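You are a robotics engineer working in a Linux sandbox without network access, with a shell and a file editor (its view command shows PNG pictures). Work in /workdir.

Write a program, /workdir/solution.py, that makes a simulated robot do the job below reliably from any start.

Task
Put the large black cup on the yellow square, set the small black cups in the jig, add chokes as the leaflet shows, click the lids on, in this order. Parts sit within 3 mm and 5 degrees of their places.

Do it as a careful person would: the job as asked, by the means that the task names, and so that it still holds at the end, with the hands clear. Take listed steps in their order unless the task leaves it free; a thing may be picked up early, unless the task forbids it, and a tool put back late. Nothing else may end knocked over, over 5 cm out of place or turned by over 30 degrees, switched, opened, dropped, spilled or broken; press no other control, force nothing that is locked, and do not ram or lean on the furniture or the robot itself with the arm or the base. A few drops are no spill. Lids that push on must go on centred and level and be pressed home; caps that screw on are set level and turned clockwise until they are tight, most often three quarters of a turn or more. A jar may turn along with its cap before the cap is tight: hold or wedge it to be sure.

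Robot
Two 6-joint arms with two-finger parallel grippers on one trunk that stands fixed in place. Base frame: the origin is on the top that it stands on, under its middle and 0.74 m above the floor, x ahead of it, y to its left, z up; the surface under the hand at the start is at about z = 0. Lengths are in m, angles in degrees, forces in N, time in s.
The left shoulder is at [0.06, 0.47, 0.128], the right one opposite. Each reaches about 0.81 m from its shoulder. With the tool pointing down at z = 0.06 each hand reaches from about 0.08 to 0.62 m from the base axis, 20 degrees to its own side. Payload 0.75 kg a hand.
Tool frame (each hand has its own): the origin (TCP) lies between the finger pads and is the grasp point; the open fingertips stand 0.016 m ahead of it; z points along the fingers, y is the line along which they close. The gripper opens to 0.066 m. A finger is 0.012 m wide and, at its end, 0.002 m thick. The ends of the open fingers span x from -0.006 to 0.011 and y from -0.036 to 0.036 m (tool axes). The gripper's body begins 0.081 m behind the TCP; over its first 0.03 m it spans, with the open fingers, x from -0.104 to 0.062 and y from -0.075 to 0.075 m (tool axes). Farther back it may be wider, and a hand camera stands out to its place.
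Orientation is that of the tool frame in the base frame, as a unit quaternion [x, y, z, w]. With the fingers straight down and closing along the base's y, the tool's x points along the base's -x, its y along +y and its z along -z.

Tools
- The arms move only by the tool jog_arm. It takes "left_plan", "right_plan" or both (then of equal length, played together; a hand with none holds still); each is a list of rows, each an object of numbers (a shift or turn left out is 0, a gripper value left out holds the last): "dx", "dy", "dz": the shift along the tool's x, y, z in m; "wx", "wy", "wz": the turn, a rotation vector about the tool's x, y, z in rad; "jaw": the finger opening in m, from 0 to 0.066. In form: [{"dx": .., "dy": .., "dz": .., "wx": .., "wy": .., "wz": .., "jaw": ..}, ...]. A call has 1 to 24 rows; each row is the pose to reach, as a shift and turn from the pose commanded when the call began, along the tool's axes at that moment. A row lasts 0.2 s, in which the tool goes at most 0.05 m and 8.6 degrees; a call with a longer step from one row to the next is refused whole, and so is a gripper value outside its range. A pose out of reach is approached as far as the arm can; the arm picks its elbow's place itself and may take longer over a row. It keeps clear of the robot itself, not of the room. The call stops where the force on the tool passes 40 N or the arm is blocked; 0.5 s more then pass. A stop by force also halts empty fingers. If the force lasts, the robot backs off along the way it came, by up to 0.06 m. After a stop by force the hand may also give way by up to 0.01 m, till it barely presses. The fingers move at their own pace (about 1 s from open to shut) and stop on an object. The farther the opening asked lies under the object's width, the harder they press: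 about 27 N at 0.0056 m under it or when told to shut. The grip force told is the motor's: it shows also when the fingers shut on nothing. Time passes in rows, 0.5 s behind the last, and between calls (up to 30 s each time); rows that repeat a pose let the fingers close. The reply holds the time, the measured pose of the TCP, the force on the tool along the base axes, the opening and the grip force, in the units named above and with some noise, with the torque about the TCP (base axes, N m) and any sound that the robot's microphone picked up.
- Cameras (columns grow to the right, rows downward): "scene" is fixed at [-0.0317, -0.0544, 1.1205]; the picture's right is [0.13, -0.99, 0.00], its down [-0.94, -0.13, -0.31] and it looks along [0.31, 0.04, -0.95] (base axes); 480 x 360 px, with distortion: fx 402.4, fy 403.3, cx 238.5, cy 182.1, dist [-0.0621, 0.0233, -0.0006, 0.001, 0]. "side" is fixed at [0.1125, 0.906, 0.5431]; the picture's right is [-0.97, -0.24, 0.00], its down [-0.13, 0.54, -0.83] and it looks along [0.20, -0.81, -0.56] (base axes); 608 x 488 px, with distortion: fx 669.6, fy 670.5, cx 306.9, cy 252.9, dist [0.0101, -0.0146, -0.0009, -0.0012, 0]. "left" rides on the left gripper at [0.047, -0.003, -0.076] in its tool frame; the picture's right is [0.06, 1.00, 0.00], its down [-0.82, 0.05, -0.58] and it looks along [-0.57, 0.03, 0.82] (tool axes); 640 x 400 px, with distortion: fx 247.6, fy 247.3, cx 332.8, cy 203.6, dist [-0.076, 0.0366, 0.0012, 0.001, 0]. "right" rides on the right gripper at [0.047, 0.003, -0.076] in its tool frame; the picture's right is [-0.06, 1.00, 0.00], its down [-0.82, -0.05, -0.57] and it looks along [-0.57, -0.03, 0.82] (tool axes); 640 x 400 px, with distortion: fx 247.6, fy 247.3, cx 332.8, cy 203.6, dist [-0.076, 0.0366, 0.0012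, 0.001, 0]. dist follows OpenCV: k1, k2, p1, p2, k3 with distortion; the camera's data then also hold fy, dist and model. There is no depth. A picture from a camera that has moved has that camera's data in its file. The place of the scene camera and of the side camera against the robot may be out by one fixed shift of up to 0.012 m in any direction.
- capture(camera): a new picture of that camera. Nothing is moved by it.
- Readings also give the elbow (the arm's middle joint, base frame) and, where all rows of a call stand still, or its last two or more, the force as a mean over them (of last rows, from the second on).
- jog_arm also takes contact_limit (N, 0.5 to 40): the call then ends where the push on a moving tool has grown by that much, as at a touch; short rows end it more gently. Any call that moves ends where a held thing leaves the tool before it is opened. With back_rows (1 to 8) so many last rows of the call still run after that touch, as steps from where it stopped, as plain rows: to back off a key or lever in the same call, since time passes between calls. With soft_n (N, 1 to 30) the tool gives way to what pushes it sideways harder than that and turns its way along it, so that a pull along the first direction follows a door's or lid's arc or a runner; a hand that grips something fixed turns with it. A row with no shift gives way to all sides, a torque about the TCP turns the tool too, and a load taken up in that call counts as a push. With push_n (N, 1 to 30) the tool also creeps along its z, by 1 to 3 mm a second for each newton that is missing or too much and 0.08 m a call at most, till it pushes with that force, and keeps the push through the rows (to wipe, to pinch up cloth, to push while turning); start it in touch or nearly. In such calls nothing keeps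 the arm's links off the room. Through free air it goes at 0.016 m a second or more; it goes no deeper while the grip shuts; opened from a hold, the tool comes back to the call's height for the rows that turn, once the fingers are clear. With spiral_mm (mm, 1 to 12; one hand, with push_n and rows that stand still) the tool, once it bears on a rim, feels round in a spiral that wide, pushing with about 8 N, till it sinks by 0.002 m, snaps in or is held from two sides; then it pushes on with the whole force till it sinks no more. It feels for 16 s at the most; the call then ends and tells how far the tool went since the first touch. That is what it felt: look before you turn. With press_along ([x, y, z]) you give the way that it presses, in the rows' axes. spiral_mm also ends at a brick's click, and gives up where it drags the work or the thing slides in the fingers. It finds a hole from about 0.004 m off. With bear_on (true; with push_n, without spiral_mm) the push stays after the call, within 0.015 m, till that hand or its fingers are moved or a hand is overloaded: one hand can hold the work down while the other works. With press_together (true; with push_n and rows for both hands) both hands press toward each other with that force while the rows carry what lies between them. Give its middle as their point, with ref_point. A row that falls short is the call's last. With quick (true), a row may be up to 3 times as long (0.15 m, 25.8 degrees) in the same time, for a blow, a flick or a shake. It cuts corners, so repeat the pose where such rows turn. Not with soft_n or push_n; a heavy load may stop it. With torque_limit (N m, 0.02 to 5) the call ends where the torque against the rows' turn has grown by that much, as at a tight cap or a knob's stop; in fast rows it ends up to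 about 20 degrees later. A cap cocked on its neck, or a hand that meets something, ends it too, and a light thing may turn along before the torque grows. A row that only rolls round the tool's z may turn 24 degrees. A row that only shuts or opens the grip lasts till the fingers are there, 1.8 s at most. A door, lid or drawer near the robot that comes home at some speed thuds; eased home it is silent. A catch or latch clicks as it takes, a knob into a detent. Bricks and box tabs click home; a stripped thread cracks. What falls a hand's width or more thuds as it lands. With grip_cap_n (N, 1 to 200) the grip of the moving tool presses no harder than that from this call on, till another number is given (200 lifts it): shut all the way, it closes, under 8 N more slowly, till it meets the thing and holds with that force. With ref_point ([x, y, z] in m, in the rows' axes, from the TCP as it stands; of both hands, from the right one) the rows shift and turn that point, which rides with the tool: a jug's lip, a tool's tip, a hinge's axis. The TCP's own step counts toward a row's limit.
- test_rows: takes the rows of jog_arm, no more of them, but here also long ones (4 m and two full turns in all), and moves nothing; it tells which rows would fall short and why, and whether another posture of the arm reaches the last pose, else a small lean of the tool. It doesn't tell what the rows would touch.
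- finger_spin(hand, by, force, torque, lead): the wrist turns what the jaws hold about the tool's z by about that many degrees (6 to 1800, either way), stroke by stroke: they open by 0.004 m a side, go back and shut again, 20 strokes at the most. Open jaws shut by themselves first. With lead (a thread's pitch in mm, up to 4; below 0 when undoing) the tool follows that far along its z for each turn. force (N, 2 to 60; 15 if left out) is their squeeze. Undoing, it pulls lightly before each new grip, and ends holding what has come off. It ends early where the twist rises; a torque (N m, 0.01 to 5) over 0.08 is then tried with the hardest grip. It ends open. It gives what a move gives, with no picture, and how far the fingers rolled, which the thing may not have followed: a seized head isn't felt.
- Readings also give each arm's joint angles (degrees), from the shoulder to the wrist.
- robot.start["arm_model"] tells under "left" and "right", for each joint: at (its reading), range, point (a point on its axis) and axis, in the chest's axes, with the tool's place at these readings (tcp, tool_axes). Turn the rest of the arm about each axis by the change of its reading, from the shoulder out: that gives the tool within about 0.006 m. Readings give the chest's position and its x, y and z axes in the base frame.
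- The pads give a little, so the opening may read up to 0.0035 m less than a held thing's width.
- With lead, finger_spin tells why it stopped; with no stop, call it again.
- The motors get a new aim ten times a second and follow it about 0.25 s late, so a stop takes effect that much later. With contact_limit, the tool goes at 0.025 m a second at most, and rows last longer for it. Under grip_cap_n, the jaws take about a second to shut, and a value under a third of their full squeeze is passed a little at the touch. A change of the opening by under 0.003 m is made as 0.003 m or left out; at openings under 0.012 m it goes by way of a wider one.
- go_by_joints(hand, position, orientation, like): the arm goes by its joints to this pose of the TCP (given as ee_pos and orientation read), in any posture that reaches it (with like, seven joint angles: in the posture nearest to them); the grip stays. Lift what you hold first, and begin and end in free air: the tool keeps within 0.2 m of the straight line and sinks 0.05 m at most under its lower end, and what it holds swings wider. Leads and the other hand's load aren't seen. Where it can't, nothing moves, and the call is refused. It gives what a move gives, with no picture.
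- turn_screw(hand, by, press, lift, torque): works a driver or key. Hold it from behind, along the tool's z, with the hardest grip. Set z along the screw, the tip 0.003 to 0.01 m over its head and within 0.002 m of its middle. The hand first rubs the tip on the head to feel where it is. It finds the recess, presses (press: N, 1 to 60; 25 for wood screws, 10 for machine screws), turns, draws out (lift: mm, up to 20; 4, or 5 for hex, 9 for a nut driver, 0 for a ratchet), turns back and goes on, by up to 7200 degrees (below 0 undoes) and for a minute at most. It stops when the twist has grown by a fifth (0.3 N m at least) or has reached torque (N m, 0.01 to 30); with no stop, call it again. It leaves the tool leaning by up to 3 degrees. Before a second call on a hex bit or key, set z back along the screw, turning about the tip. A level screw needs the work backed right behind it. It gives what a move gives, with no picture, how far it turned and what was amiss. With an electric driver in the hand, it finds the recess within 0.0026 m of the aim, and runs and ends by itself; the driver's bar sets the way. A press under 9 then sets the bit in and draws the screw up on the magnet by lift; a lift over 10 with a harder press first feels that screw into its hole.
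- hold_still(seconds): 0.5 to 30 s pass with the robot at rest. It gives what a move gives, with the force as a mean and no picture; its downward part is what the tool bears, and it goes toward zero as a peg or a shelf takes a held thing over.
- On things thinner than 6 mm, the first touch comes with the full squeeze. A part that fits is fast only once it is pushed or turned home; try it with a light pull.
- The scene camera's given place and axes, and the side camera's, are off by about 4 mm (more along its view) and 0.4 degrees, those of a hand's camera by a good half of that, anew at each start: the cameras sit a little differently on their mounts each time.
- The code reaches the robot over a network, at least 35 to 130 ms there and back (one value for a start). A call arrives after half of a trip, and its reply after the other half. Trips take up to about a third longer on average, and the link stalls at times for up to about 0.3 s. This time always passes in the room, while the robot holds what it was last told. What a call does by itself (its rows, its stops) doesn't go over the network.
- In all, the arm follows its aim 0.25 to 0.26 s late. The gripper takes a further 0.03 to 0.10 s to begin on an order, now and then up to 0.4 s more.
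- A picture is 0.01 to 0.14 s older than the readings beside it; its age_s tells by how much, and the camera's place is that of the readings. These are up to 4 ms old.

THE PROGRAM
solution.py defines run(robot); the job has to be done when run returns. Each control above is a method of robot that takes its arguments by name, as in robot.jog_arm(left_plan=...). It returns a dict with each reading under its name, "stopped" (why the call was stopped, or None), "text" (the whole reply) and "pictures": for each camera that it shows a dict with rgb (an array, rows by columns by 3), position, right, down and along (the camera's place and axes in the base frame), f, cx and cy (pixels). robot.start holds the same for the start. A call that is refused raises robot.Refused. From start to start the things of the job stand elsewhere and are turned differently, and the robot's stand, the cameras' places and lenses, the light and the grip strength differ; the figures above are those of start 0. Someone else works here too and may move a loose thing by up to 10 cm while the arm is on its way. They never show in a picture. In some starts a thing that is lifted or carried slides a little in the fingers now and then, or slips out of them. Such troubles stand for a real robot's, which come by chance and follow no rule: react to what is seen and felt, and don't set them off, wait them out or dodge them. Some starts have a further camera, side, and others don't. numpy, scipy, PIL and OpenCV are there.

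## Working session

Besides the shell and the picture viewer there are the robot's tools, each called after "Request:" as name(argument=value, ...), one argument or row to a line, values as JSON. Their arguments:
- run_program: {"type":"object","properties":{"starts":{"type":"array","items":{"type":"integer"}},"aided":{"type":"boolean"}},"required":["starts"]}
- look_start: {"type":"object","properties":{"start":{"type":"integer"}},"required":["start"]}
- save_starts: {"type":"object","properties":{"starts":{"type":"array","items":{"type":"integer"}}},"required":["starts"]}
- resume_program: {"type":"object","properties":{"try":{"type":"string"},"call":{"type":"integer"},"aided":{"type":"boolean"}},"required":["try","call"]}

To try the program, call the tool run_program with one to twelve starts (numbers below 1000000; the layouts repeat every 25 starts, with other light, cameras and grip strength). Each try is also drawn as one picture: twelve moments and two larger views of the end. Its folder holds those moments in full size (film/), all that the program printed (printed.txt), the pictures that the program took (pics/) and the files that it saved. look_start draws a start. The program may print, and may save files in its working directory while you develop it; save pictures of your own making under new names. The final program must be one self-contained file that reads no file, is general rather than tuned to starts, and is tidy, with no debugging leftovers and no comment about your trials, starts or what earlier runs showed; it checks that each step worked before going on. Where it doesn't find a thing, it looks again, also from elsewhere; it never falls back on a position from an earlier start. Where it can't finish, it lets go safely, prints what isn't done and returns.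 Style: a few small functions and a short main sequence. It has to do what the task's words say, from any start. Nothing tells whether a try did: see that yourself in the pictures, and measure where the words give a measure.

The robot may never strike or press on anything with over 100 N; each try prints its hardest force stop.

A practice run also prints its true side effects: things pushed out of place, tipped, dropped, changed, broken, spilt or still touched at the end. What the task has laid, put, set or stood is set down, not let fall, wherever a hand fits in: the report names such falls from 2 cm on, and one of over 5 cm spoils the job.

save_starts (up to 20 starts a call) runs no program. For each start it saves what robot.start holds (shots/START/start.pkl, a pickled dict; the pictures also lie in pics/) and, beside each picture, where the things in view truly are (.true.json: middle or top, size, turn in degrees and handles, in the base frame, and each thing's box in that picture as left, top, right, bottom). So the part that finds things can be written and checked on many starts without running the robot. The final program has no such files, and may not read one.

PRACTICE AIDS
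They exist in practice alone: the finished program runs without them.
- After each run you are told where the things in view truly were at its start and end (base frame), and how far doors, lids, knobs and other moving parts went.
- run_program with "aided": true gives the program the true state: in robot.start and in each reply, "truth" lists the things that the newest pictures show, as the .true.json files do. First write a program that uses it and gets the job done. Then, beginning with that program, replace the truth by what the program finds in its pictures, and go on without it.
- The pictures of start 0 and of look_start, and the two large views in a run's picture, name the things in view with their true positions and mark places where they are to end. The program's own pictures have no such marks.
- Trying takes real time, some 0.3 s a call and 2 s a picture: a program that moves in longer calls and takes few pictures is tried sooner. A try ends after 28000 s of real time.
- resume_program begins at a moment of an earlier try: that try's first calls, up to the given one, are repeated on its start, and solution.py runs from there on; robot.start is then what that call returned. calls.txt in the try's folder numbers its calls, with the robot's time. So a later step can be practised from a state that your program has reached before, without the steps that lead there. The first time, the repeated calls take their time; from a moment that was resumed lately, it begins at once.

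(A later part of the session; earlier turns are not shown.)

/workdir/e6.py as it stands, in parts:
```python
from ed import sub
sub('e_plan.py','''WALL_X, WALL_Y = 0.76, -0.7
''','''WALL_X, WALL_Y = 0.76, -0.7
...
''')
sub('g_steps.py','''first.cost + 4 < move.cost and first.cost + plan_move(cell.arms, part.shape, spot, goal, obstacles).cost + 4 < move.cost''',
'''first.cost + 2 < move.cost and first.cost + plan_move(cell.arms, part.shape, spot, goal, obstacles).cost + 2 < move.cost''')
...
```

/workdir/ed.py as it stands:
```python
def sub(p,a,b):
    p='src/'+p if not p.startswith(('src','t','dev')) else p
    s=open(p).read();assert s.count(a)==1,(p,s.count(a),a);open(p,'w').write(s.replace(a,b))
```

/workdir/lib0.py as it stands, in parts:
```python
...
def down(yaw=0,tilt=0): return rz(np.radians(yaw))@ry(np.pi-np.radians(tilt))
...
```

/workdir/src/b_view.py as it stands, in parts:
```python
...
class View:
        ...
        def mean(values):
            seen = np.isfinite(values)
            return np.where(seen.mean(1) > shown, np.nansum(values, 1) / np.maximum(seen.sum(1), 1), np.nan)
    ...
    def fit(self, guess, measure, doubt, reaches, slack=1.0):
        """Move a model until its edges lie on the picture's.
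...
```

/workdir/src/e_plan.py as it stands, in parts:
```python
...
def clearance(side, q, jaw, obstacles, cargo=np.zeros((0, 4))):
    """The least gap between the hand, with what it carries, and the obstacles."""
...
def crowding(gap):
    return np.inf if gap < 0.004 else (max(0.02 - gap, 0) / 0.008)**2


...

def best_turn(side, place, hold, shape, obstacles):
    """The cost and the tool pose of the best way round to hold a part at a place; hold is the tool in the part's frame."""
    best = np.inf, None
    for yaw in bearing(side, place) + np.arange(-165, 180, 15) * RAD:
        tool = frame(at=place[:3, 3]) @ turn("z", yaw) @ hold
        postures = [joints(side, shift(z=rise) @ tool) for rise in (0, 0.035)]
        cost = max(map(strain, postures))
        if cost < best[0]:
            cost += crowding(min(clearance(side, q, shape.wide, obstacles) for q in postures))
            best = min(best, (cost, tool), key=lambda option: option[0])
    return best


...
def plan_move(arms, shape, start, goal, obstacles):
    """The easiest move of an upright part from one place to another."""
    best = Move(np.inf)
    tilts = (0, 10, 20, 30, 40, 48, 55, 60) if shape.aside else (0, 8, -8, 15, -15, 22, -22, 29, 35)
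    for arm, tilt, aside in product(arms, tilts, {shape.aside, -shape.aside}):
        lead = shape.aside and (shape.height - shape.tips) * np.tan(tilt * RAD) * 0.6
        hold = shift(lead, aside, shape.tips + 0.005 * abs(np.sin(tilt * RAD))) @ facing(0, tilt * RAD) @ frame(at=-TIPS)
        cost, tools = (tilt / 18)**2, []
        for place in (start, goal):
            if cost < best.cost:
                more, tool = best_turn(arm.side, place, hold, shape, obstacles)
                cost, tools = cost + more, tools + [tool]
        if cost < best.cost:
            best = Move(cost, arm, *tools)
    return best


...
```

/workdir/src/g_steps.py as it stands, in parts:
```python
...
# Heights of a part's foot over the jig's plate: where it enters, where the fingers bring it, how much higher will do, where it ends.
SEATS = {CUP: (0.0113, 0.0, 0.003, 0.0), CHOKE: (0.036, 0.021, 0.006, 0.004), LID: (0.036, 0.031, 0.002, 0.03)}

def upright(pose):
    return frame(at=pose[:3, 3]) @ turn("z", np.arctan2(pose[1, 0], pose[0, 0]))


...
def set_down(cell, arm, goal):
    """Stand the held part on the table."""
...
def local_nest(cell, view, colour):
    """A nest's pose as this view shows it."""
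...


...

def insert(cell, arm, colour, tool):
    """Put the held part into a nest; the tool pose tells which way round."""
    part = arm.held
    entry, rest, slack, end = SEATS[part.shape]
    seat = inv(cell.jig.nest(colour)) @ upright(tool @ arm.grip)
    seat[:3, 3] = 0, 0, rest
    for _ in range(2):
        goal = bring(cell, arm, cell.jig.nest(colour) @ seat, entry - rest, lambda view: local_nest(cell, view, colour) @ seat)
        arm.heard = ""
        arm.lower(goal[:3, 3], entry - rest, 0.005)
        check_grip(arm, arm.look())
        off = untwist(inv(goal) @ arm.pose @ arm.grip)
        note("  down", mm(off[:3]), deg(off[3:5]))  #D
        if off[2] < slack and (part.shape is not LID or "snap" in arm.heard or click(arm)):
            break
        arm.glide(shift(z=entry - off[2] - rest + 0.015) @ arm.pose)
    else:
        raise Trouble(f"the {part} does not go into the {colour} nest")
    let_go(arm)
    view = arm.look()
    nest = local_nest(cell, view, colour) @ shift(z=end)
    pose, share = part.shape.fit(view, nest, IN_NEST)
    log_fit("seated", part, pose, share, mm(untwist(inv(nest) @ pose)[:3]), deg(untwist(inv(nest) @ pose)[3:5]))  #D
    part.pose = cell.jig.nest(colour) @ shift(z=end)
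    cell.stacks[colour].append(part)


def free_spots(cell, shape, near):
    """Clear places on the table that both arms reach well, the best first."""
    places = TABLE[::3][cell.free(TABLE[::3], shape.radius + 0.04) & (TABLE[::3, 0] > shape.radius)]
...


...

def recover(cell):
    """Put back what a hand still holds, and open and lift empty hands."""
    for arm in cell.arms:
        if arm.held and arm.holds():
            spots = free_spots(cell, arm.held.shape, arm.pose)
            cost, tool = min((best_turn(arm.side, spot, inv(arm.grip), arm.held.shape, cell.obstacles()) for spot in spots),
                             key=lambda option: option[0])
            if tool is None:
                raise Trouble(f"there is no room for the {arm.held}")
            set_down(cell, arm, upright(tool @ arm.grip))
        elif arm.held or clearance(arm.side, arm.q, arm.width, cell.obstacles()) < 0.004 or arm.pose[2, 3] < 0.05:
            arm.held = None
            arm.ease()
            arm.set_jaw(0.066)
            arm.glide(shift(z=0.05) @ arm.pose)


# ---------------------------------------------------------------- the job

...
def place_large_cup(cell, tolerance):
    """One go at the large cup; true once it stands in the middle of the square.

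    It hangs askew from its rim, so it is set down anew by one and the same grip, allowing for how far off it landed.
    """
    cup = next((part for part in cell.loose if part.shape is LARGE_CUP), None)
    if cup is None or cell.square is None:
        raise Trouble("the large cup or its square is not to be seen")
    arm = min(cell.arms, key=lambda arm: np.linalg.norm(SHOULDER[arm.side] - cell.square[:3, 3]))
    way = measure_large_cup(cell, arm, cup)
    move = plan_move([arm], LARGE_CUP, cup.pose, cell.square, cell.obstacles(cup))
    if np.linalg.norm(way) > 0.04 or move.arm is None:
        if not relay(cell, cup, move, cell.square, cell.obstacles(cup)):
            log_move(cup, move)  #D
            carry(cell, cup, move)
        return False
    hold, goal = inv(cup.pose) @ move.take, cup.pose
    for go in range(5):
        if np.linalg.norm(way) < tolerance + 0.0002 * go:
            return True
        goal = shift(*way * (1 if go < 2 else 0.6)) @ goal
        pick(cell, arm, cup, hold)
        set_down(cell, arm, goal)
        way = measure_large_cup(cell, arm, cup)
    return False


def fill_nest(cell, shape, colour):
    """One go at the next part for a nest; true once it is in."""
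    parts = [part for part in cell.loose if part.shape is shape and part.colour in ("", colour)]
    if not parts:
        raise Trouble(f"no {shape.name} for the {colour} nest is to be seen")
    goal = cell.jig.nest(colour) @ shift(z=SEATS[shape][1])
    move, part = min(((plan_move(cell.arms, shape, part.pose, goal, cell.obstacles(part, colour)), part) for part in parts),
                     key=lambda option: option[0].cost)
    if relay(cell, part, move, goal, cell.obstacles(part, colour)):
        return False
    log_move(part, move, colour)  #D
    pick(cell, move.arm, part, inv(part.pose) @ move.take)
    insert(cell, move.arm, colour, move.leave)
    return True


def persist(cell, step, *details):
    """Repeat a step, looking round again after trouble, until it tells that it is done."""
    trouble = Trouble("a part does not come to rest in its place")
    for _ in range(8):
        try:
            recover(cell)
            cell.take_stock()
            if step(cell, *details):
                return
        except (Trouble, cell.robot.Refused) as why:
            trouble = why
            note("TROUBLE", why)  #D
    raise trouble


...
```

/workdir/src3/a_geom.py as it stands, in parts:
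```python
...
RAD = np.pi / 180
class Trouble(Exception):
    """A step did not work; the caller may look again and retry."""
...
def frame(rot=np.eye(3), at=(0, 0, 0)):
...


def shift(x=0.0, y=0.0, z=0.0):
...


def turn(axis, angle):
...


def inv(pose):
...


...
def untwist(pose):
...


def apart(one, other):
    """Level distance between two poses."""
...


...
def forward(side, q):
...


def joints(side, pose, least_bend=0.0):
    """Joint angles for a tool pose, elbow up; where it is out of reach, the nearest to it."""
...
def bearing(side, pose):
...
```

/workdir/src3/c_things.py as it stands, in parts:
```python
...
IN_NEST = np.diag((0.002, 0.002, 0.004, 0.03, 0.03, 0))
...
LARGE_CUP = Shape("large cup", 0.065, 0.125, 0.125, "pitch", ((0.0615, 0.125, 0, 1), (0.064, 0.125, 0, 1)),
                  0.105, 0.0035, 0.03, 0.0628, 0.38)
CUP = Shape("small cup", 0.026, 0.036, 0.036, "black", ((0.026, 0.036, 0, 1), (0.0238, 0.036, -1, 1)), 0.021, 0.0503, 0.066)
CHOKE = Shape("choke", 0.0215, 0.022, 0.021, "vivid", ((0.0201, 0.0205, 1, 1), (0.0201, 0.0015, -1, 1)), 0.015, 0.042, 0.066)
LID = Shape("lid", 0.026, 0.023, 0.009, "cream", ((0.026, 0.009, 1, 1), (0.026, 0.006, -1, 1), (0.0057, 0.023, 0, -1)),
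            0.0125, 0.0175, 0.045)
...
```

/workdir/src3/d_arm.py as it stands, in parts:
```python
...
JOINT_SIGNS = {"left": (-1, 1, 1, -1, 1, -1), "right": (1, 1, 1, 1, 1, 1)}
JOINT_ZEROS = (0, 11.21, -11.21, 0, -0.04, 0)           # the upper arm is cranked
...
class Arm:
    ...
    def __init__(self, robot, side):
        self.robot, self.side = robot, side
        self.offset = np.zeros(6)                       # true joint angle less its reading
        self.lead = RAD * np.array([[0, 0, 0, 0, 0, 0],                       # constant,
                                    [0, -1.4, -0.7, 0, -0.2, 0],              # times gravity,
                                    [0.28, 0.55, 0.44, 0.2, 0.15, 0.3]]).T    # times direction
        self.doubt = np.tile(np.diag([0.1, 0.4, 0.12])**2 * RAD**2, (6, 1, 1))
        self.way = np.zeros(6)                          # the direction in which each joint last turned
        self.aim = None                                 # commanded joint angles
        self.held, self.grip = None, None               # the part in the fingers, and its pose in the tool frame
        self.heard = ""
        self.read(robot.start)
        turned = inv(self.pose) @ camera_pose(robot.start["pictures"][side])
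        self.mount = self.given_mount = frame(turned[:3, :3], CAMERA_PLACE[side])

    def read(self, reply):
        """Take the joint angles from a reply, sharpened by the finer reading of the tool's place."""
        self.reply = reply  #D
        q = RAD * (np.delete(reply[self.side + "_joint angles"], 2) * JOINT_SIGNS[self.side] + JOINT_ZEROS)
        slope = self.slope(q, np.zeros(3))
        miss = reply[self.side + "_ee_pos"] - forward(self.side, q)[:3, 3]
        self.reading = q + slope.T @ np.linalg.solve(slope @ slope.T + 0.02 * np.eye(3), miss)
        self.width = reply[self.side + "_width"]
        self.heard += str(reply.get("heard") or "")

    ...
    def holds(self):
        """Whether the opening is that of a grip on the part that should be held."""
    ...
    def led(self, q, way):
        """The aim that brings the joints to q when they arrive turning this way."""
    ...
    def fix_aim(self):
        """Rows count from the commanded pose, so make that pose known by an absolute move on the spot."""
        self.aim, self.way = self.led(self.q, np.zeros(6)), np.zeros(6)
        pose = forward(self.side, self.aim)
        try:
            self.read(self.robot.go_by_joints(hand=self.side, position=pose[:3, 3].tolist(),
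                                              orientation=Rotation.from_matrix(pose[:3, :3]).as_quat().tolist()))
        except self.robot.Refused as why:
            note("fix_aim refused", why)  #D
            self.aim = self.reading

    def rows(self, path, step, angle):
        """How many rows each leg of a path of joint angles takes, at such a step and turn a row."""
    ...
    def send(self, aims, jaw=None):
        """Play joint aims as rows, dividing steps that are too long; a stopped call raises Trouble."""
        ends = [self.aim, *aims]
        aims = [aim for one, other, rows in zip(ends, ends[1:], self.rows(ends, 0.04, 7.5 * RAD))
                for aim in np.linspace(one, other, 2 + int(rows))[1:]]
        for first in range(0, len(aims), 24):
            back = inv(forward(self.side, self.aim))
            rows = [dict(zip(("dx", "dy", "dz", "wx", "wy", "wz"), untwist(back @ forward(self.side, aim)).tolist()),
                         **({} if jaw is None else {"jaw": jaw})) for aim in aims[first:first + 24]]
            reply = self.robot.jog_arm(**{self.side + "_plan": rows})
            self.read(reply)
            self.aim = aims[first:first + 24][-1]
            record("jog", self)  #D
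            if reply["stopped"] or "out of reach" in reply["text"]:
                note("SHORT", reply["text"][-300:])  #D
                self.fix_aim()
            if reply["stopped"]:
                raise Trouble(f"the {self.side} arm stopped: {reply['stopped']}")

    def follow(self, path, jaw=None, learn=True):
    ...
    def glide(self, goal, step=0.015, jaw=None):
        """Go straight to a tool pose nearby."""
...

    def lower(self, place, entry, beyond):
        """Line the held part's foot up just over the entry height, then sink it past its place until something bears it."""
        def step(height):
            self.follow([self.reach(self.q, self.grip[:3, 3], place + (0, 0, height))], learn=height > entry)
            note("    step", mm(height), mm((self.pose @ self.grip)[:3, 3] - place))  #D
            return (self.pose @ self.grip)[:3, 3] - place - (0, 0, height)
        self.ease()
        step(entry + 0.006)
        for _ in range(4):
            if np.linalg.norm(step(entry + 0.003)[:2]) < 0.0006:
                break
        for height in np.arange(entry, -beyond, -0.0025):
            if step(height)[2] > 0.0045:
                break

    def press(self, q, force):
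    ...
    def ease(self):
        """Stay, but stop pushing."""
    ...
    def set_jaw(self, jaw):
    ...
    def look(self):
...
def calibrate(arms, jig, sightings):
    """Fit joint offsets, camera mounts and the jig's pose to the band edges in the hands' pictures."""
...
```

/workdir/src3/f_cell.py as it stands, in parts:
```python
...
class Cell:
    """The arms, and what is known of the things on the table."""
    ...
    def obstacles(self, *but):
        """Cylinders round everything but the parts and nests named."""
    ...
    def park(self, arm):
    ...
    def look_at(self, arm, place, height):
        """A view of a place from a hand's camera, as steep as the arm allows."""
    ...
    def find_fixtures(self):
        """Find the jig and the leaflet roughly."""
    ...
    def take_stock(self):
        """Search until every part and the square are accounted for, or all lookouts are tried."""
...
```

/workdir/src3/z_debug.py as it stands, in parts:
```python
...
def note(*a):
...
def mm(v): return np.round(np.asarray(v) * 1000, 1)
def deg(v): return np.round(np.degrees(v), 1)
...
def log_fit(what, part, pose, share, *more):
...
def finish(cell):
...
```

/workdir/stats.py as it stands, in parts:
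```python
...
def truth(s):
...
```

View /workdir/v/a.png

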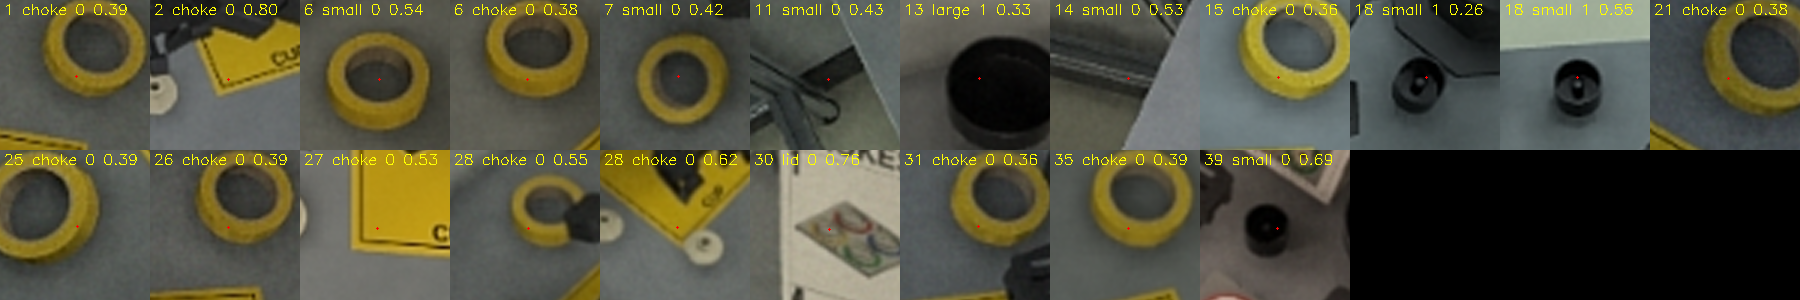

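```bash
cd /workdir; cat > e7.py <<'EOF'
from ed import sub
# --- arm
sub('d_arm.py','''        self.heard = ""
        self.read(robot.start)''','''        self.heard = ""
        self.stopped = False                            # whether the commanded pose is in doubt
        self.failures = []                              # postures in which the present step went wrong
        self.read(robot.start)''')
sub('d_arm.py','''        q = RAD * (np.delete(reply[self.side + "_joint angles"], 2) * JOINT_SIGNS[self.side] + JOINT_ZEROS)
''','''        self.angles = list(reply[self.side + "_joint angles"])
        q = RAD * (np.delete(self.angles, 2) * JOINT_SIGNS[self.side] + JOINT_ZEROS)
''')
sub('d_arm.py','''        try:
            self.read(self.robot.go_by_joints(hand=self.side, position=pose[:3, 3].tolist(),
                                              orientation=Rotation.from_matrix(pose[:3, :3]).as_quat().tolist()))
        except self.robot.Refused as why:
            note("fix_aim refused", why)  #D
            self.aim = self.reading
''','''        self.read(self.robot.go_by_joints(hand=self.side, position=pose[:3, 3].tolist(), like=self.angles,
                                          orientation=Rotation.from_matrix(pose[:3, :3]).as_quat().tolist()))
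        self.stopped = False
''')
sub('d_arm.py','''"""Play joint aims as rows, dividing steps that are too long; a stopped call raises Trouble."""''','''"""Play joint aims as rows, dividing steps that are too long; a call that stops or falls short raises Trouble."""''')
sub('d_arm.py','''                note("SHORT", reply["text"][-300:])  #D
                self.fix_aim()
            if reply["stopped"]:
                raise Trouble(f"the {self.side} arm stopped: {reply['stopped']}")
''','''                note("SHORT", reply["stopped"], [f"{k}: {v}" for k, v in reply.items() if "out of reach" in k])  #D
                self.aim, self.stopped = self.led(self.q, self.way), True
                raise Trouble(f"the {self.side} arm stopped short: {reply['stopped'] or 'out of reach'}")
''')
sub('d_arm.py','''    def lower(self, place, entry, beyond):
        """Line the held part's foot up just over the entry height, then sink it past its place until something bears it."""
''','''    def lower(self, place, entry, beyond, near=np.inf):
        """Line the held part's foot up just over the entry height, then sink it past its place until something bears it.

        While it is not yet near its place, the push may grow to a few newtons more.
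        """
''')
sub('d_arm.py','''            if step(height)[2] > 0.0045:
                break
''','''            lag = step(height)[2]
            if lag > (0.0045 if height + lag < near else 0.01):
                break
''')
# --- planning
sub('e_plan.py','''def best_turn(side, place, hold, shape, obstacles):''','''def best_turn(arm, place, hold, shape, obstacles):''')
sub('e_plan.py','''    for yaw in bearing(side, place) + np.arange(-165, 180, 15) * RAD:
        tool = frame(at=place[:3, 3]) @ turn("z", yaw) @ hold
        postures = [joints(side, shift(z=rise) @ tool) for rise in (0, 0.035)]
        cost = max(map(strain, postures))
        if cost < best[0]:
            cost += crowding(min(clearance(side, q, shape.wide, obstacles) for q in postures))
''','''    for yaw in bearing(arm.side, place) + np.arange(-165, 180, 15) * RAD:
        tool = frame(at=place[:3, 3]) @ turn("z", yaw) @ hold
        postures = [joints(arm.side, shift(z=rise) @ tool) for rise in (0, 0.035)]
        cost = max(map(strain, postures)) + sum(2 for q in arm.failures if abs(q - postures[0]).max() < 20 * RAD)
        if cost < best[0]:
            cost += crowding(min(clearance(arm.side, q, shape.wide, obstacles) for q in postures))
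''')
sub('e_plan.py','best_turn(arm.side, place, hold, shape, obstacles)\n                cost, tools','best_turn(arm, place, hold, shape, obstacles)\n                cost, tools')
# --- steps
sub('g_steps.py','LID: (0.036, 0.031, 0.002, 0.03)','LID: (0.036, 0.031, 0.0035, 0.03)')
sub('g_steps.py','''def insert(cell, arm, colour, tool):''','''def seated(cell, view, part, colour):
    """Whether the view shows the part in the middle of a nest, level and all the way down."""
    nest = local_nest(cell, view, colour) @ shift(z=SEATS[part.shape][3])
    pose, share = part.shape.fit(view, nest, IN_NEST)
    off = untwist(inv(nest) @ pose)
    log_fit("seated", part, pose, share, mm(off[:3]), deg(off[3:5]))  #D
    return share > 0.4 and np.linalg.norm(off[:2]) < 0.006 and off[2] < 0.004 and np.linalg.norm(off[3:5]) < 5 * RAD


def insert(cell, arm, colour, tool):''')
sub('g_steps.py','arm.lower(goal[:3, 3], entry - rest, 0.005)','arm.lower(goal[:3, 3], entry - rest, 0.005, slack)')
sub('g_steps.py','''    view = arm.look()
    nest = local_nest(cell, view, colour) @ shift(z=end)
    pose, share = part.shape.fit(view, nest, IN_NEST)
    log_fit("seated", part, pose, share, mm(untwist(inv(nest) @ pose)[:3]), deg(untwist(inv(nest) @ pose)[3:5]))  #D
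    part.pose = cell.jig.nest(colour) @ shift(z=end)
    cell.stacks[colour].append(part)
''','''    part.pose = cell.jig.nest(colour) @ shift(z=end)
    cell.stacks[colour].append(part)
    if not (seated(cell, arm.look(), part, colour) or seated(cell, cell.look_at(arm, part.pose, 0.17), part, colour)):
        cell.stacks[colour].remove(part)
        raise Trouble(f"the {part} is not seated in the {colour} nest")
''')
sub('g_steps.py','''    """Put back what a hand still holds, and open and lift empty hands."""
    for arm in cell.arms:
        if arm.held and arm.holds():
            spots = free_spots(cell, arm.held.shape, arm.pose)
            cost, tool = min((best_turn(arm.side, spot, inv(arm.grip), arm.held.shape, cell.obstacles()) for spot in spots),
                             key=lambda option: option[0])
            if tool is None:
                raise Trouble(f"there is no room for the {arm.held}")
            set_down(cell, arm, upright(tool @ arm.grip))
        elif arm.held or clearance(arm.side, arm.q, arm.width, cell.obstacles()) < 0.004 or arm.pose[2, 3] < 0.05:
            arm.held = None
            arm.ease()
            arm.set_jaw(0.066)
            arm.glide(shift(z=0.05) @ arm.pose)
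''','''    """After trouble: lift the hands clear, and put back what they still hold."""
    for arm in cell.arms:
        if arm.held and not arm.holds():
            arm.set_jaw(arm.held.shape.wide)
            arm.held = None
        if arm.pose[2, 3] < 0.09 or clearance(arm.side, arm.q, arm.width, cell.obstacles()) < 0.004:
            arm.ease()
            arm.glide(shift(z=0.05) @ arm.pose)
        if arm.stopped:
            arm.fix_aim()
        if arm.held:
            spots = free_spots(cell, arm.held.shape, arm.pose)
            cost, tool = min((best_turn(arm, spot, inv(arm.grip), arm.held.shape, cell.obstacles()) for spot in spots),
                             key=lambda option: option[0])
            if tool is None:
                raise Trouble(f"there is no room for the {arm.held}")
            set_down(cell, arm, upright(tool @ arm.grip))
''')
s=open('src/g_steps.py').read()
i=s.index('def persist(')
s=s[:i]+'''def get_bearings(cell):
    """Find the jig and calibrate the arms on it."""
    for arm in cell.arms:
        arm.fix_aim()
        cell.park(arm)
    cell.find_fixtures()
    cell.calibrate()
    return True


def clear_hands(cell):
    for arm in cell.arms:
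        cell.park(arm)
    return True


def persist(cell, step, *details):
    """Repeat a step, getting clear after any trouble, until it tells that it is done; false if it never does."""
    for arm in cell.arms:
        arm.failures = []
    for _ in range(8):
        try:
            recover(cell)
            if step(cell, *details):
                return True
        except (Trouble, cell.robot.Refused) as why:
            print("Trouble:", why)
            note("TROUBLE", why)  #D
            for arm in cell.arms:
                arm.failures.append(arm.q)
    return False


def hardest_first(cell, shape):
    """The nests, those farthest from the parts of this shape first."""
    places = [part.pose[:3, 3] for part in cell.loose if part.shape is shape] or [np.zeros(3)]
    return sorted(cell.jig.nests, key=lambda colour: -apart(cell.jig.nest(colour), frame(at=np.mean(places, 0))))


def job(cell):
    """Do the steps in their order, as far as they succeed; gives what is left undone."""
    if not (persist(cell, get_bearings) and persist(cell, place_large_cup, 0.0014)):
        return "the large cup on its square, and all that follows"
    for shape in (CUP, CHOKE, LID):
        for colour in hardest_first(cell, shape):
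            if not persist(cell, fill_nest, shape, colour):
                return f"the {shape.name} for the {colour} nest, and all that follows"
    if not persist(cell, place_large_cup, 0.004):
        return "the large cup, which has left the middle of its square"
    return None


def run(robot):
    cell = Cell(robot)
    try:  #D
        undone = job(cell)  #D
        persist(cell, clear_hands)  #D
        print(f"Not done: {undone}." if undone else "Done.")  #D
        return  #D
    finally:  #D
        finish(cell)  #D
    undone = job(cell)
    persist(cell, clear_hands)
    print(f"Not done: {undone}." if undone else "Done.")
'''
open('src/g_steps.py','w').write(s)
sub('g_steps.py','''    cup = next((part for part in cell.loose if part.shape is LARGE_CUP), None)
''','''    cell.take_stock()
    cup = next((part for part in cell.loose if part.shape is LARGE_CUP), None)
''')
sub('g_steps.py','''    parts = [part for part in cell.loose if part.shape is shape and part.colour in ("", colour)]
''','''    cell.take_stock()
    parts = [part for part in cell.loose if part.shape is shape and part.colour in ("", colour)]
''')
EOF
python e7.py && ./build.sh && python t31.py 12 3 | sed -E 's/ +/ /g'; python - <<'EOF'
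from stats import *
for s in range(25):
    T=truth(s);tp=[t for t in T if 'tape' in t['name']]
    if not tp: print(s,'no tape',{t['name'] for t in T});continue
    d=sorted((round(float(np.linalg.norm(np.array(t['centre'][:2])-tp[0]['centre'][:2])),3),t['name']) for t in T if 'centre' in t and 'tape' not in t['name'])
    if s==0: print(tp, {t['name'] for t in T})
    print(d[0],end=' ')
EOF
```

```text
12 13
12 RELAY blue choke left cost 0.7 tilt 15 own 19 [179. 374.] [-39. -0. 135. -0. 60. -0.] [-80. 52. 56. -7. 86. -25.]
12 green choke left cost 3.0 tilt 22 own 214 [392. 191.] [-40. 24. 105. -0. 29. 0.] [-73. 61. 34. -0. 63. 0.]
3 13
3 large cup right cost 12.6 tilt 55 own 431 [636. -9.] [ 41. 63. 34. 21. 31. -26.] [ 60. 25. 99. -68. 56. 111.]
3 lid left cost 3.0 tilt 22 own 429 [403. -84.] [-58. 65. 33. 0. 60. -0.] [-60. 10. 115. -0. 33. 0.]
3 lid left cost 3.2 tilt 29 own 411 [ 280. -152.] [-70. 61. 43. 0. 47. -0.] [-45. 17. 109. -20. 28. 35.]
3 RELAY lid right cost 0.8 tilt 0 own 374 [ 508. -145.] [ 36. 59. 42. 0. 79. -45.] [82. 42. 73. -0. 65. 45.]
0 no tape {'yellow square', 'green choke', 'cream lid', 'leaflet', 'small black cup', 'large black cup', 'blue choke', 'yellow choke', 'red choke'}
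1 no tape {'yellow square', 'green choke', 'cream lid', 'leaflet', 'small black cup', 'large black cup', 'blue choke', 'yellow choke', 'red choke'}
2 no tape {'yellow square', 'green choke', 'cream lid', 'leaflet', 'small black cup', 'large black cup', 'blue choke', 'yellow choke', 'red choke'}
(0.201, 'cream lid') 4 no tape {'yellow square', 'green choke', 'cream lid', 'leaflet', 'small black cup', 'large black cup', 'blue choke', 'yellow choke', 'red choke'}
5 no tape {'yellow square', 'green choke', 'cream lid', 'leaflet', 'small black cup', 'large black cup', 'blue choke', 'yellow choke', 'red choke'}
(0.252, 'cream lid') (0.302, 'large black cup') 8 no tape {'yellow square', 'green choke', 'cream lid', 'leaflet', 'small black cup', 'large black cup', 'blue choke', 'yellow choke', 'red choke'}
(0.273, 'cream lid') (0.287, 'large black cup') 11 no tape {'yellow square', 'green choke', 'cream lid', 'leaflet', 'small black cup', 'large black cup', 'blue choke', 'yellow choke', 'red choke'}
12 no tape {'yellow square', 'green choke', 'cream lid', 'leaflet', 'small black cup', 'large black cup', 'blue choke', 'yellow choke', 'red choke'}
13 no tape {'yellow square', 'green choke', 'cream lid', 'leaflet', 'small black cup', 'large black cup', 'blue choke', 'yellow choke', 'red choke'}
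(0.344, 'cream lid') 15 no tape {'yellow square', 'green choke', 'cream lid', 'leaflet', 'small black cup', 'large black cup', 'blue choke', 'yellow choke', 'red choke'}
16 no tape {'yellow square', 'green choke', 'cream lid', 'leaflet', 'small black cup', 'large black cup', 'blue choke', 'yellow choke', 'red choke'}
(0.334, 'large black cup') (0.239, 'large black cup') 19 no tape {'yellow square', 'green choke', 'cream lid', 'leaflet', 'small black cup', 'large black cup', 'blue choke', 'yellow choke', 'red choke'}
20 no tape {'yellow square', 'green choke', 'cream lid', 'leaflet', 'small black cup', 'large black cup', 'blue choke', 'yellow choke', 'red choke'}
21 no tape {'yellow square', 'green choke', 'cream lid', 'leaflet', 'small black cup', 'large black cup', 'blue choke', 'yellow choke', 'red choke'}
22 no tape {'yellow square', 'green choke', 'cream lid', 'leaflet', 'small black cup', 'large black cup', 'blue choke', 'yellow choke', 'red choke'}
23 no tape {'yellow square', 'green choke', 'cream lid', 'leaflet', 'small black cup', 'large black cup', 'blue choke', 'yellow choke', 'red choke'}
(0.259, 'large black cup') 
```

```bash
cd /workdir; cat > e8.py <<'EOF'
from ed import sub
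sub('d_arm.py','''        self.stopped = False                            # whether the commanded pose is in doubt
''','''        self.upset = True                               # whether it has to get clear and find its aim anew
''')
sub('d_arm.py','''        self.aim = None                                 # commanded joint angles
''','')
sub('d_arm.py','''        self.read(robot.start)
''','''        self.read(robot.start)
        self.aim = self.reading                         # commanded joint angles
''')
sub('d_arm.py','''        self.aim, self.way = self.led(self.q, np.zeros(6)), np.zeros(6)
        pose = forward(self.side, self.aim)
''','''        aim = self.led(self.q, np.zeros(6))
        pose = forward(self.side, aim)
''')
sub('d_arm.py','''        self.stopped = False
''','''        self.aim, self.way = aim, np.zeros(6)
''')
sub('d_arm.py','''self.aim, self.stopped = self.led(self.q, self.way), True''','''self.aim = self.led(self.q, self.way)''')
s=open('src/g_steps.py').read()
i,j=s.index('def recover('),s.index('# ---------------------------------------------------------------- the job')
s=s[:i]+'''def recover(cell, arm):
    """Lift a hand clear, and put back what it still holds."""
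    if arm.held and not arm.holds():
        arm.set_jaw(arm.held.shape.wide)
        arm.held = None
    if arm.pose[2, 3] < 0.16:
        arm.ease()
        arm.glide(shift(z=0.05) @ arm.pose)
    arm.fix_aim()
    if arm.held:
        spots = free_spots(cell, arm.held.shape, arm.pose)
        tool = min((best_turn(arm, spot, inv(arm.grip), arm.held.shape, cell.obstacles()) for spot in spots),
                   key=lambda option: option[0])[1]
        if tool is None:
            raise Trouble(f"there is no room for the {arm.held}")
        set_down(cell, arm, upright(tool @ arm.grip))
    arm.upset = False


'''+s[j:]
open('src/g_steps.py','w').write(s)
sub('g_steps.py','''            recover(cell)
''','''            for arm in sorted(cell.arms, key=lambda arm: arm.held is not None):
                if arm.upset:
                    recover(cell, arm)
''')
sub('g_steps.py','''                arm.failures.append(arm.q)
''','''                arm.upset = True
                arm.failures.append(arm.q)
''')
sub('g_steps.py','''    for arm in cell.arms:
        arm.fix_aim()
        cell.park(arm)
    cell.find_fixtures()
    cell.calibrate()
    return True


def clear_hands(cell):
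    for arm in cell.arms:
        cell.park(arm)
    return True
''','''    clear_hands(cell)
    cell.find_fixtures()
    cell.calibrate()
    return True
''')
sub('g_steps.py','''def get_bearings(cell):''','''def clear_hands(cell):
    for arm in cell.arms:
        cell.park(arm)
    return True


def get_bearings(cell):''')
EOF
python e8.py && ./build.sh && python -c "import solution"
```

```text
(no output)
```

Request:
run_program(
  starts=[12,18,19,20,21,22,23,24],
  aided=true,
)

```text
start 12: the program ran to its end; ended at 690 s after 512 calls; force stops 0; side effects: none; picture: runs/023_start12/film.png
truly, at the start (base frame, m): large black cup middle [0.55, -0.167, 0.063], turned 154.0 degrees; yellow square top [0.396, -0.43, 0.0], turned -90.0 degrees; small black cup middle [0.148, -0.173, 0.018], turned 116.0 degrees; red choke middle [0.288, 0.152, 0.011], turned -179.0 degrees; small black cup middle [0.051, -0.101, 0.018], turned 42.0 degrees; blue choke middle [0.179, 0.374, 0.011], turned -151.0 degrees; small black cup middle [0.277, 0.302, 0.018], turned 96.0 degrees; yellow choke middle [0.242, 0.079, 0.011], turned 27.0 degrees; small black cup middle [0.388, 0.071, 0.018], turned -171.0 degrees; green choke middle [0.392, 0.191, 0.011], turned -152.0 degrees; cream lid middle [0.166, -0.26, 0.012], turned -55.0 degrees; cream lid middle [0.411, -0.277, 0.012], turned -149.0 degrees; cream lid middle [0.283, -0.44, 0.012], turned 18.0 degrees; cream lid middle [0.254, -0.338, 0.012], turned 36.0 degrees; leaflet middle [0.584, 0.224, 0.133], turned -85.0 degrees
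truly, at the end (base frame, m): large black cup middle [0.397, -0.431, 0.063], turned 160.0 degrees; yellow square top [0.396, -0.43, 0.0], turned -90.0 degrees; small black cup middle [0.341, -0.145, 0.026], turned 90.0 degrees; red choke middle [0.341, -0.054, 0.023], turned 175.0 degrees; small black cup middle [0.251, -0.144, 0.026], turned 100.0 degrees; blue choke middle [0.341, -0.146, 0.023], turned -150.0 degrees; small black cup middle [0.341, -0.055, 0.026], turned 71.0 degrees; yellow choke middle [0.251, -0.054, 0.023], turned 25.0 degrees; small black cup middle [0.251, -0.055, 0.026], turned 172.0 degrees; green choke middle [0.252, -0.143, 0.023], turned 177.0 degrees; cream lid middle [0.341, -0.055, 0.05], turned -64.0 degrees; cream lid middle [0.341, -0.145, 0.05], turned -143.0 degrees; cream lid middle [0.251, -0.144, 0.05], turned -48.0 degrees; cream lid middle [0.251, -0.055, 0.05], turned 66.0 degrees; masking tape middle [0.606, -0.52, 0.013], turned -90.0 degrees; leaflet middle [0.584, 0.224, 0.133], turned -85.0 degrees
Done.

start 18: the program ran to its end; ended at 711 s after 533 calls; force stops 0; side effects: none; picture: runs/023_start18/film.png
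truly, at the start (base frame, m): large black cup middle [0.584, -0.082, 0.063], turned -44.0 degrees; yellow square top [0.396, -0.23, 0.0], turned -90.0 degrees; small black cup middle [0.173, 0.383, 0.018], turned -157.0 degrees; red choke middle [0.201, 0.635, 0.011], turned -172.0 degrees; small black cup middle [0.01, 0.145, 0.018], turned -133.0 degrees; blue choke middle [0.296, 0.378, 0.011], turned 171.0 degrees; small black cup middle [0.355, 0.287, 0.018], turned 85.0 degrees; yellow choke middle [0.282, 0.501, 0.011], turned -11.0 degrees; small black cup middle [0.268, -0.056, 0.018], turned -147.0 degrees; green choke middle [0.276, 0.262, 0.011], turned 103.0 degrees; cream lid middle [0.248, -0.144, 0.012], turned -159.0 degrees; cream lid middle [0.106, -0.107, 0.012], turned 162.0 degrees; cream lid middle [0.16, -0.285, 0.012], turned -156.0 degrees; cream lid middle [0.408, -0.049, 0.012], turned -67.0 degrees; masking tape middle [0.606, -0.32, 0.013], turned -90.0 degrees; leaflet middle [0.607, 0.367, 0.133], turned -95.0 degrees
truly, at the end (base frame, m): large black cup middle [0.395, -0.231, 0.063], turned -59.0 degrees; yellow square top [0.396, -0.23, 0.0], turned -90.0 degrees; small black cup middle [0.341, 0.145, 0.026], turned -170.0 degrees; red choke middle [0.341, 0.146, 0.023], turned 90.0 degrees; small black cup middle [0.251, 0.054, 0.026], turned -118.0 degrees; blue choke middle [0.34, 0.054, 0.023], turned 140.0 degrees; small black cup middle [0.341, 0.054, 0.026], turned 61.0 degrees; yellow choke middle [0.251, 0.146, 0.023], turned -77.0 degrees; small black cup middle [0.251, 0.146, 0.026], turned -140.0 degrees; green choke middle [0.251, 0.055, 0.023], turned 81.0 degrees; cream lid middle [0.251, 0.054, 0.05],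 turned -148.0 degrees; cream lid middle [0.341, 0.145, 0.05], turned -162.0 degrees; cream lid middle [0.341, 0.054, 0.05], turned -153.0 degrees; cream lid middle [0.251, 0.146, 0.05], turned -70.0 degrees; leaflet middle [0.607, 0.367, 0.133], turned -95.0 degrees; masking tape middle [0.606, -0.32, 0.013], turned -90.0 degrees
Trouble: the large cup is not where it was
Done.

start 19: the program ran to its end; ended at 691 s after 522 calls; force stops 0; side effects: none; picture: runs/023_start19/film.png
truly, at the start (base frame, m): large black cup middle [0.494, -0.034, 0.063], turned 103.0 degrees; yellow square top [0.396, -0.28, 0.0], turned -90.0 degrees; small black cup middle [0.209, 0.475, 0.018], turned -178.0 degrees; red choke middle [0.329, 0.315, 0.011], turned -9.0 degrees; small black cup middle [0.044, 0.266, 0.018], turned -70.0 degrees; blue choke middle [0.189, 0.362, 0.011], turned -116.0 degrees; small black cup middle [0.331, 0.23, 0.018], turned -135.0 degrees; yellow choke middle [0.35, 0.524, 0.011], turned 56.0 degrees; small black cup middle [0.418, 0.34, 0.018], turned -59.0 degrees; green choke middle [0.423, 0.178, 0.011], turned 21.0 degrees; cream lid middle [0.193, -0.094, 0.012], turned -113.0 degrees; cream lid middle [0.312, -0.13, 0.012], turned -159.0 degrees; cream lid middle [0.14, -0.32, 0.012], turned -24.0 degrees; cream lid middle [0.27, -0.231, 0.012], turned 19.0 degrees; leaflet middle [0.579, 0.375, 0.133], turned -92.0 degrees
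truly, at the end (base frame, m): large black cup middle [0.396, -0.28, 0.063], turned 59.0 degrees; yellow square top [0.396, -0.28, 0.0], turned -90.0 degrees; small black cup middle [0.251, 0.095, 0.026], turned 130.0 degrees; red choke middle [0.34, 0.095, 0.023], turned -33.0 degrees; small black cup middle [0.251, 0.005, 0.026], turned -51.0 degrees; blue choke middle [0.339, 0.005, 0.023], turned -163.0 degrees; small black cup middle [0.341, 0.096, 0.026], turned -147.0 degrees; yellow choke middle [0.251, 0.096, 0.023], turned -19.0 degrees; small black cup middle [0.34, 0.005, 0.026], turned -93.0 degrees; green choke middle [0.251, 0.006, 0.023], turned -8.0 degrees; cream lid middle [0.341, 0.096, 0.05], turned -89.0 degrees; cream lid middle [0.251, 0.095, 0.05], turned -142.0 degrees; cream lid middle [0.251, 0.005, 0.05], turned -47.0 degrees; cream lid middle [0.34, 0.005, 0.05], turned 45.0 degrees; leaflet middle [0.579, 0.375, 0.133], turned -92.0 degrees; masking tape middle [0.606, -0.37, 0.013], turned -90.0 degrees
Done.

start 20: the program ran to its end; ended at 1274 s after 782 calls; force stops 0; side effects: none; picture: runs/023_start20/film.png
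truly, at the start (base frame, m): large black cup middle [0.512, -0.276, 0.063], turned 78.0 degrees; yellow square top [0.396, -0.43, 0.0], turned -90.0 degrees; small black cup middle [0.434, 0.102, 0.018], turned -86.0 degrees; red choke middle [0.222, 0.211, 0.011], turned -81.0 degrees; small black cup middle [0.422, 0.304, 0.018], turned -40.0 degrees; blue choke middle [0.44, 0.025, 0.011], turned -143.0 degrees; small black cup middle [0.313, 0.137, 0.018], turned 100.0 degrees; yellow choke middle [0.289, 0.404, 0.011], turned -13.0 degrees; small black cup middle [0.154, -0.07, 0.018], turned 35.0 degrees; green choke middle [0.158, 0.021, 0.011], turned 166.0 degrees; cream lid middle [0.093, -0.254, 0.012], turned 48.0 degrees; cream lid middle [0.485, -0.131, 0.012], turned -102.0 degrees; cream lid middle [0.075, -0.157, 0.012], turned -87.0 degrees; cream lid middle [0.194, -0.557, 0.012], turned 154.0 degrees; leaflet middle [0.601, 0.167, 0.133], turned -86.0 degrees
truly, at the end (base frame, m): large black cup middle [0.397, -0.43, 0.063], turned 55.0 degrees; yellow square top [0.396, -0.43, 0.0], turned -90.0 degrees; small black cup middle [0.341, -0.054, 0.026], turned -102.0 degrees; red choke middle [0.222, 0.211, 0.011], turned -81.0 degrees; small black cup middle [0.251, -0.055, 0.026], turned -81.0 degrees; blue choke middle [0.338, -0.489, 0.015], turned -120.0 degrees; small black cup middle [0.337, -0.489, 0.018], turned 67.0 degrees; yellow choke middle [0.289, 0.404, 0.011], turned -13.0 degrees; small black cup middle [0.251, -0.145, 0.026], turned 19.0 degrees; green choke middle [0.158, 0.021, 0.011], turned 166.0 degrees; cream lid middle [0.093, -0.254, 0.012], turned 48.0 degrees; cream lid middle [0.485, -0.131, 0.012], turned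 -102.0 degrees; cream lid middle [0.075, -0.157, 0.012], turned -87.0 degrees; cream lid middle [0.194, -0.557, 0.012], turned 154.0 degrees; masking tape middle [0.606, -0.52, 0.013], turned -90.0 degrees
Trouble: the fingers do not get to the small cup
Trouble: the blue choke is not seated in the blue nest
Trouble: no choke for the blue nest is to be seen
Trouble: no choke for the blue nest is to be seen
Trouble: the blue choke is not where it was
Trouble: no choke for the blue nest is to be seen
Trouble: no choke for the blue nest is to be seen
Trouble: no choke for the blue nest is to be seen
Trouble: no choke for the blue nest is to be seen
Not done: the choke for the blue nest, and all that follows.

start 21: the program ran to its end; ended at 613 s after 456 calls; force stops 0; side effects: none; picture: runs/023_start21/film.png
truly, at the start (base frame, m): large black cup middle [0.452, -0.114, 0.063], turned 55.0 degrees; yellow square top [0.396, -0.23, 0.0], turned -90.0 degrees; small black cup middle [0.261, 0.489, 0.018], turned -93.0 degrees; red choke middle [0.246, 0.29, 0.011], turned -158.0 degrees; small black cup middle [0.043, 0.105, 0.018], turned 78.0 degrees; blue choke middle [0.436, 0.343, 0.011], turned 6.0 degrees; small black cup middle [0.334, 0.289, 0.018], turned -120.0 degrees; yellow choke middle [0.454, 0.227, 0.011], turned -44.0 degrees; small black cup middle [0.074, 0.265, 0.018], turned 32.0 degrees; green choke middle [0.369, 0.533, 0.011], turned 64.0 degrees; cream lid middle [0.149, 0.121, 0.012], turned 3.0 degrees; cream lid middle [0.195, -0.142, 0.012], turned 71.0 degrees; cream lid middle [0.318, -0.379, 0.012], turned 94.0 degrees; cream lid middle [0.121, -0.019, 0.012], turned 56.0 degrees; leaflet middle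 [0.628, 0.392, 0.133], turned -90.0 degrees
truly, at the end (base frame, m): large black cup middle [0.395, -0.23, 0.063], turned 79.0 degrees; yellow square top [0.396, -0.23, 0.0], turned -90.0 degrees; small black cup middle [0.251, 0.054, 0.026], turned -163.0 degrees; small black cup middle [0.251, 0.145, 0.026], turned 96.0 degrees; blue choke middle [0.342, 0.055, 0.023], turned -33.0 degrees; small black cup middle [0.341, 0.145, 0.026], turned -137.0 degrees; yellow choke middle [0.252, 0.145, 0.023], turned -77.0 degrees; small black cup middle [0.341, 0.055, 0.026], turned 62.0 degrees; green choke middle [0.25, 0.054, 0.023], turned -14.0 degrees; cream lid middle [0.341, 0.145, 0.05], turned 29.0 degrees; cream lid middle [0.251, 0.054, 0.05], turned 75.0 degrees; cream lid middle [0.341, 0.055, 0.05], turned 136.0 degrees; cream lid middle [0.251, 0.145, 0.05], turned 49.0 degrees; leaflet middle [0.628, 0.392, 0.133], turned -90.0 degrees; masking tape middle [0.606, -0.32, 0.013], turned -90.0 degrees
Done.

start 22: the program ran to its end; ended at 1226 s after 697 calls; force stops 0; side effects: none; picture: runs/023_start22/film.png
truly, at the start (base frame, m): large black cup middle [0.606, -0.204, 0.063], turned -87.0 degrees; yellow square top [0.396, -0.43, 0.0], turned -90.0 degrees; small black cup middle [0.243, 0.089, 0.018], turned -93.0 degrees; red choke middle [0.416, 0.158, 0.011], turned 106.0 degrees; small black cup middle [0.113, 0.022, 0.018], turned -83.0 degrees; blue choke middle [0.144, 0.177, 0.011], turned -25.0 degrees; small black cup middle [0.437, 0.081, 0.018], turned 14.0 degrees; yellow choke middle [0.324, 0.222, 0.011], turned 86.0 degrees; small black cup middle [0.312, 0.37, 0.018], turned 151.0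 degrees; green choke middle [0.201, 0.316, 0.011], turned 110.0 degrees; cream lid middle [0.126, -0.126, 0.012], turned 81.0 degrees; cream lid middle [0.482, -0.277, 0.012], turned 1.0 degrees; cream lid middle [0.163, -0.24, 0.012], turned 16.0 degrees; cream lid middle [0.263, -0.295, 0.012], turned -143.0 degrees; leaflet middle [0.594, 0.207, 0.133], turned -88.0 degrees
truly, at the end (base frame, m): large black cup middle [0.396, -0.43, 0.063], turned -60.0 degrees; yellow square top [0.396, -0.43, 0.0], turned -90.0 degrees; small black cup middle [0.251, -0.145, 0.026], turned -106.0 degrees; red choke middle [0.416, 0.158, 0.011], turned 106.0 degrees; small black cup middle [0.34, -0.145, 0.026], turned -91.0 degrees; blue choke middle [0.339, -0.145, 0.023], turned -48.0 degrees; small black cup middle [0.251, -0.055, 0.026], turned -10.0 degrees; yellow choke middle [0.324, 0.222, 0.011], turned 86.0 degrees; small black cup middle [0.341, -0.055, 0.026], turned 112.0 degrees; green choke middle [0.201, 0.316, 0.011], turned 110.0 degrees; cream lid middle [0.126, -0.126, 0.012], turned 81.0 degrees; cream lid middle [0.482, -0.277, 0.012], turned 1.0 degrees; cream lid middle [0.163, -0.24, 0.012], turned 16.0 degrees; cream lid middle [0.263, -0.295, 0.012], turned -143.0 degrees; masking tape middle [0.606, -0.52, 0.013], turned -90.0 degrees; leaflet middle [0.594, 0.207, 0.133], turned -88.0 degrees
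Trouble: the small cup is not where it was
Trouble: the blue choke is not seated in the blue nest
Trouble: no choke for the blue nest is to be seen
Trouble: no choke for the blue nest is to be seen
Trouble: no choke for the blue nest is to be seen
Trouble: no choke for the blue nest is to be seen
Trouble: no choke for the blue nest is to be seen
Trouble: no choke for the blue nest is to be seen
Trouble: no choke for the blue nest is to be seen
Not done: the choke for the blue nest, and all that follows.

start 23: the program ran to its end; ended at 659 s after 485 calls; force stops 0; side effects: none; picture: runs/023_start23/film.png
truly, at the start (base frame, m): large black cup middle [0.548, -0.293, 0.063], turned -104.0 degrees; yellow square top [0.396, -0.43, 0.0], turned -90.0 degrees; small black cup middle [0.534, -0.09, 0.018], turned 126.0 degrees; red choke middle [0.188, 0.167, 0.011], turned 86.0 degrees; small black cup middle [0.19, -0.289, 0.018], turned -94.0 degrees; blue choke middle [0.21, 0.397, 0.011], turned 19.0 degrees; small black cup middle [0.402, 0.256, 0.018], turned 67.0 degrees; yellow choke middle [0.301, 0.172, 0.011], turned 77.0 degrees; small black cup middle [0.22, 0.086, 0.018], turned -30.0 degrees; green choke middle [0.254, 0.31, 0.011], turned 24.0 degrees; cream lid middle [0.303, -0.247, 0.012], turned 39.0 degrees; cream lid middle [0.413, -0.292, 0.012], turned -1.0 degrees; cream lid middle [0.18, -0.395, 0.012], turned 13.0 degrees; cream lid middle [0.09, -0.07, 0.012], turned 155.0 degrees; leaflet middle [0.598, 0.219, 0.133], turned -88.0 degrees
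truly, at the end (base frame, m): large black cup middle [0.396, -0.429, 0.063], turned -149.0 degrees; yellow square top [0.396, -0.43, 0.0], turned -90.0 degrees; small black cup middle [0.341, -0.054, 0.026], turned 144.0 degrees; red choke middle [0.341, -0.053, 0.023], turned 93.0 degrees; small black cup middle [0.251, -0.144, 0.026], turned -88.0 degrees; blue choke middle [0.34, -0.146, 0.023], turned -12.0 degrees; small black cup middle [0.251, -0.055, 0.026], turned 31.0 degrees; yellow choke middle [0.251, -0.056, 0.023], turned 60.0 degrees; small black cup middle [0.341, -0.145, 0.026], turned -55.0 degrees; green choke middle [0.252, -0.143, 0.023], turned -24.0 degrees; cream lid middle [0.341, -0.054, 0.05], turned 52.0 degrees; cream lid middle [0.251, -0.055, 0.05], turned 23.0 degrees; cream lid middle [0.251, -0.144, 0.05], turned 41.0 degrees; cream lid middle [0.341, -0.145, 0.05], turned 103.0 degrees; masking tape middle [0.606, -0.52, 0.013], turned -90.0 degrees; leaflet middle [0.598, 0.219, 0.133], turned -88.0 degrees
Done.

start 24: the program ran to its end; ended at 677 s after 505 calls; force stops 0; side effects: none; picture: runs/023_start24/film.png
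truly, at the start (base frame, m): large black cup middle [0.533, -0.072, 0.063], turned 94.0 degrees; yellow square top [0.396, -0.23, 0.0], turned -90.0 degrees; small black cup middle [0.449, 0.404, 0.018], turned 0.0 degrees; red choke middle [0.355, 0.549, 0.011], turned -141.0 degrees; small black cup middle [0.35, 0.371, 0.018], turned 81.0 degrees; blue choke middle [0.258, 0.472, 0.011], turned -95.0 degrees; small black cup middle [0.463, 0.232, 0.018], turned -64.0 degrees; yellow choke middle [0.254, 0.606, 0.011], turned 116.0 degrees; small black cup middle [0.013, 0.149, 0.018], turned 115.0 degrees; green choke middle [0.271, 0.335, 0.011], turned -124.0 degrees; cream lid middle [0.268, -0.228, 0.012], turned 17.0 degrees; cream lid middle [0.333, -0.115, 0.012], turned -9.0 degrees; cream lid middle [0.163, 0.099, 0.012], turned -1.0 degrees; cream lid middle [0.177, -0.136, 0.012], turned -122.0 degrees; leaflet middle [0.618, 0.361, 0.133], turned -89.0 degrees; masking tape middle [0.606, -0.32, 0.013], turned -90.0 degrees
truly, at the end (base frame, m): large black cup middle [0.397, -0.232, 0.063], turned 119.0 degrees; yellow square top [0.396, -0.23, 0.0], turned -90.0 degrees; small black cup middle [0.251, 0.146, 0.026], turned -34.0 degrees; red choke middle [0.34, 0.145, 0.023], turned 153.0 degrees; small black cup middle [0.251, 0.055, 0.026], turned 34.0 degrees; blue choke middle [0.341, 0.055, 0.023], turned -154.0 degrees; small black cup middle [0.341, 0.054, 0.026], turned -93.0 degrees; yellow choke middle [0.251, 0.146, 0.023], turned 20.0 degrees; small black cup middle [0.341, 0.145, 0.026], turned 135.0 degrees; green choke middle [0.252, 0.054, 0.023], turned -158.0 degrees; cream lid middle [0.251, 0.055, 0.05], turned 38.0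 degrees; cream lid middle [0.341, 0.054, 0.05], turned 60.0 degrees; cream lid middle [0.341, 0.145, 0.05], turned 24.0 degrees; cream lid middle [0.251, 0.146, 0.05], turned -101.0 degrees; leaflet middle [0.618, 0.361, 0.133], turned -89.0 degrees; masking tape middle [0.606, -0.32, 0.013], turned -90.0 degrees
Done.
```

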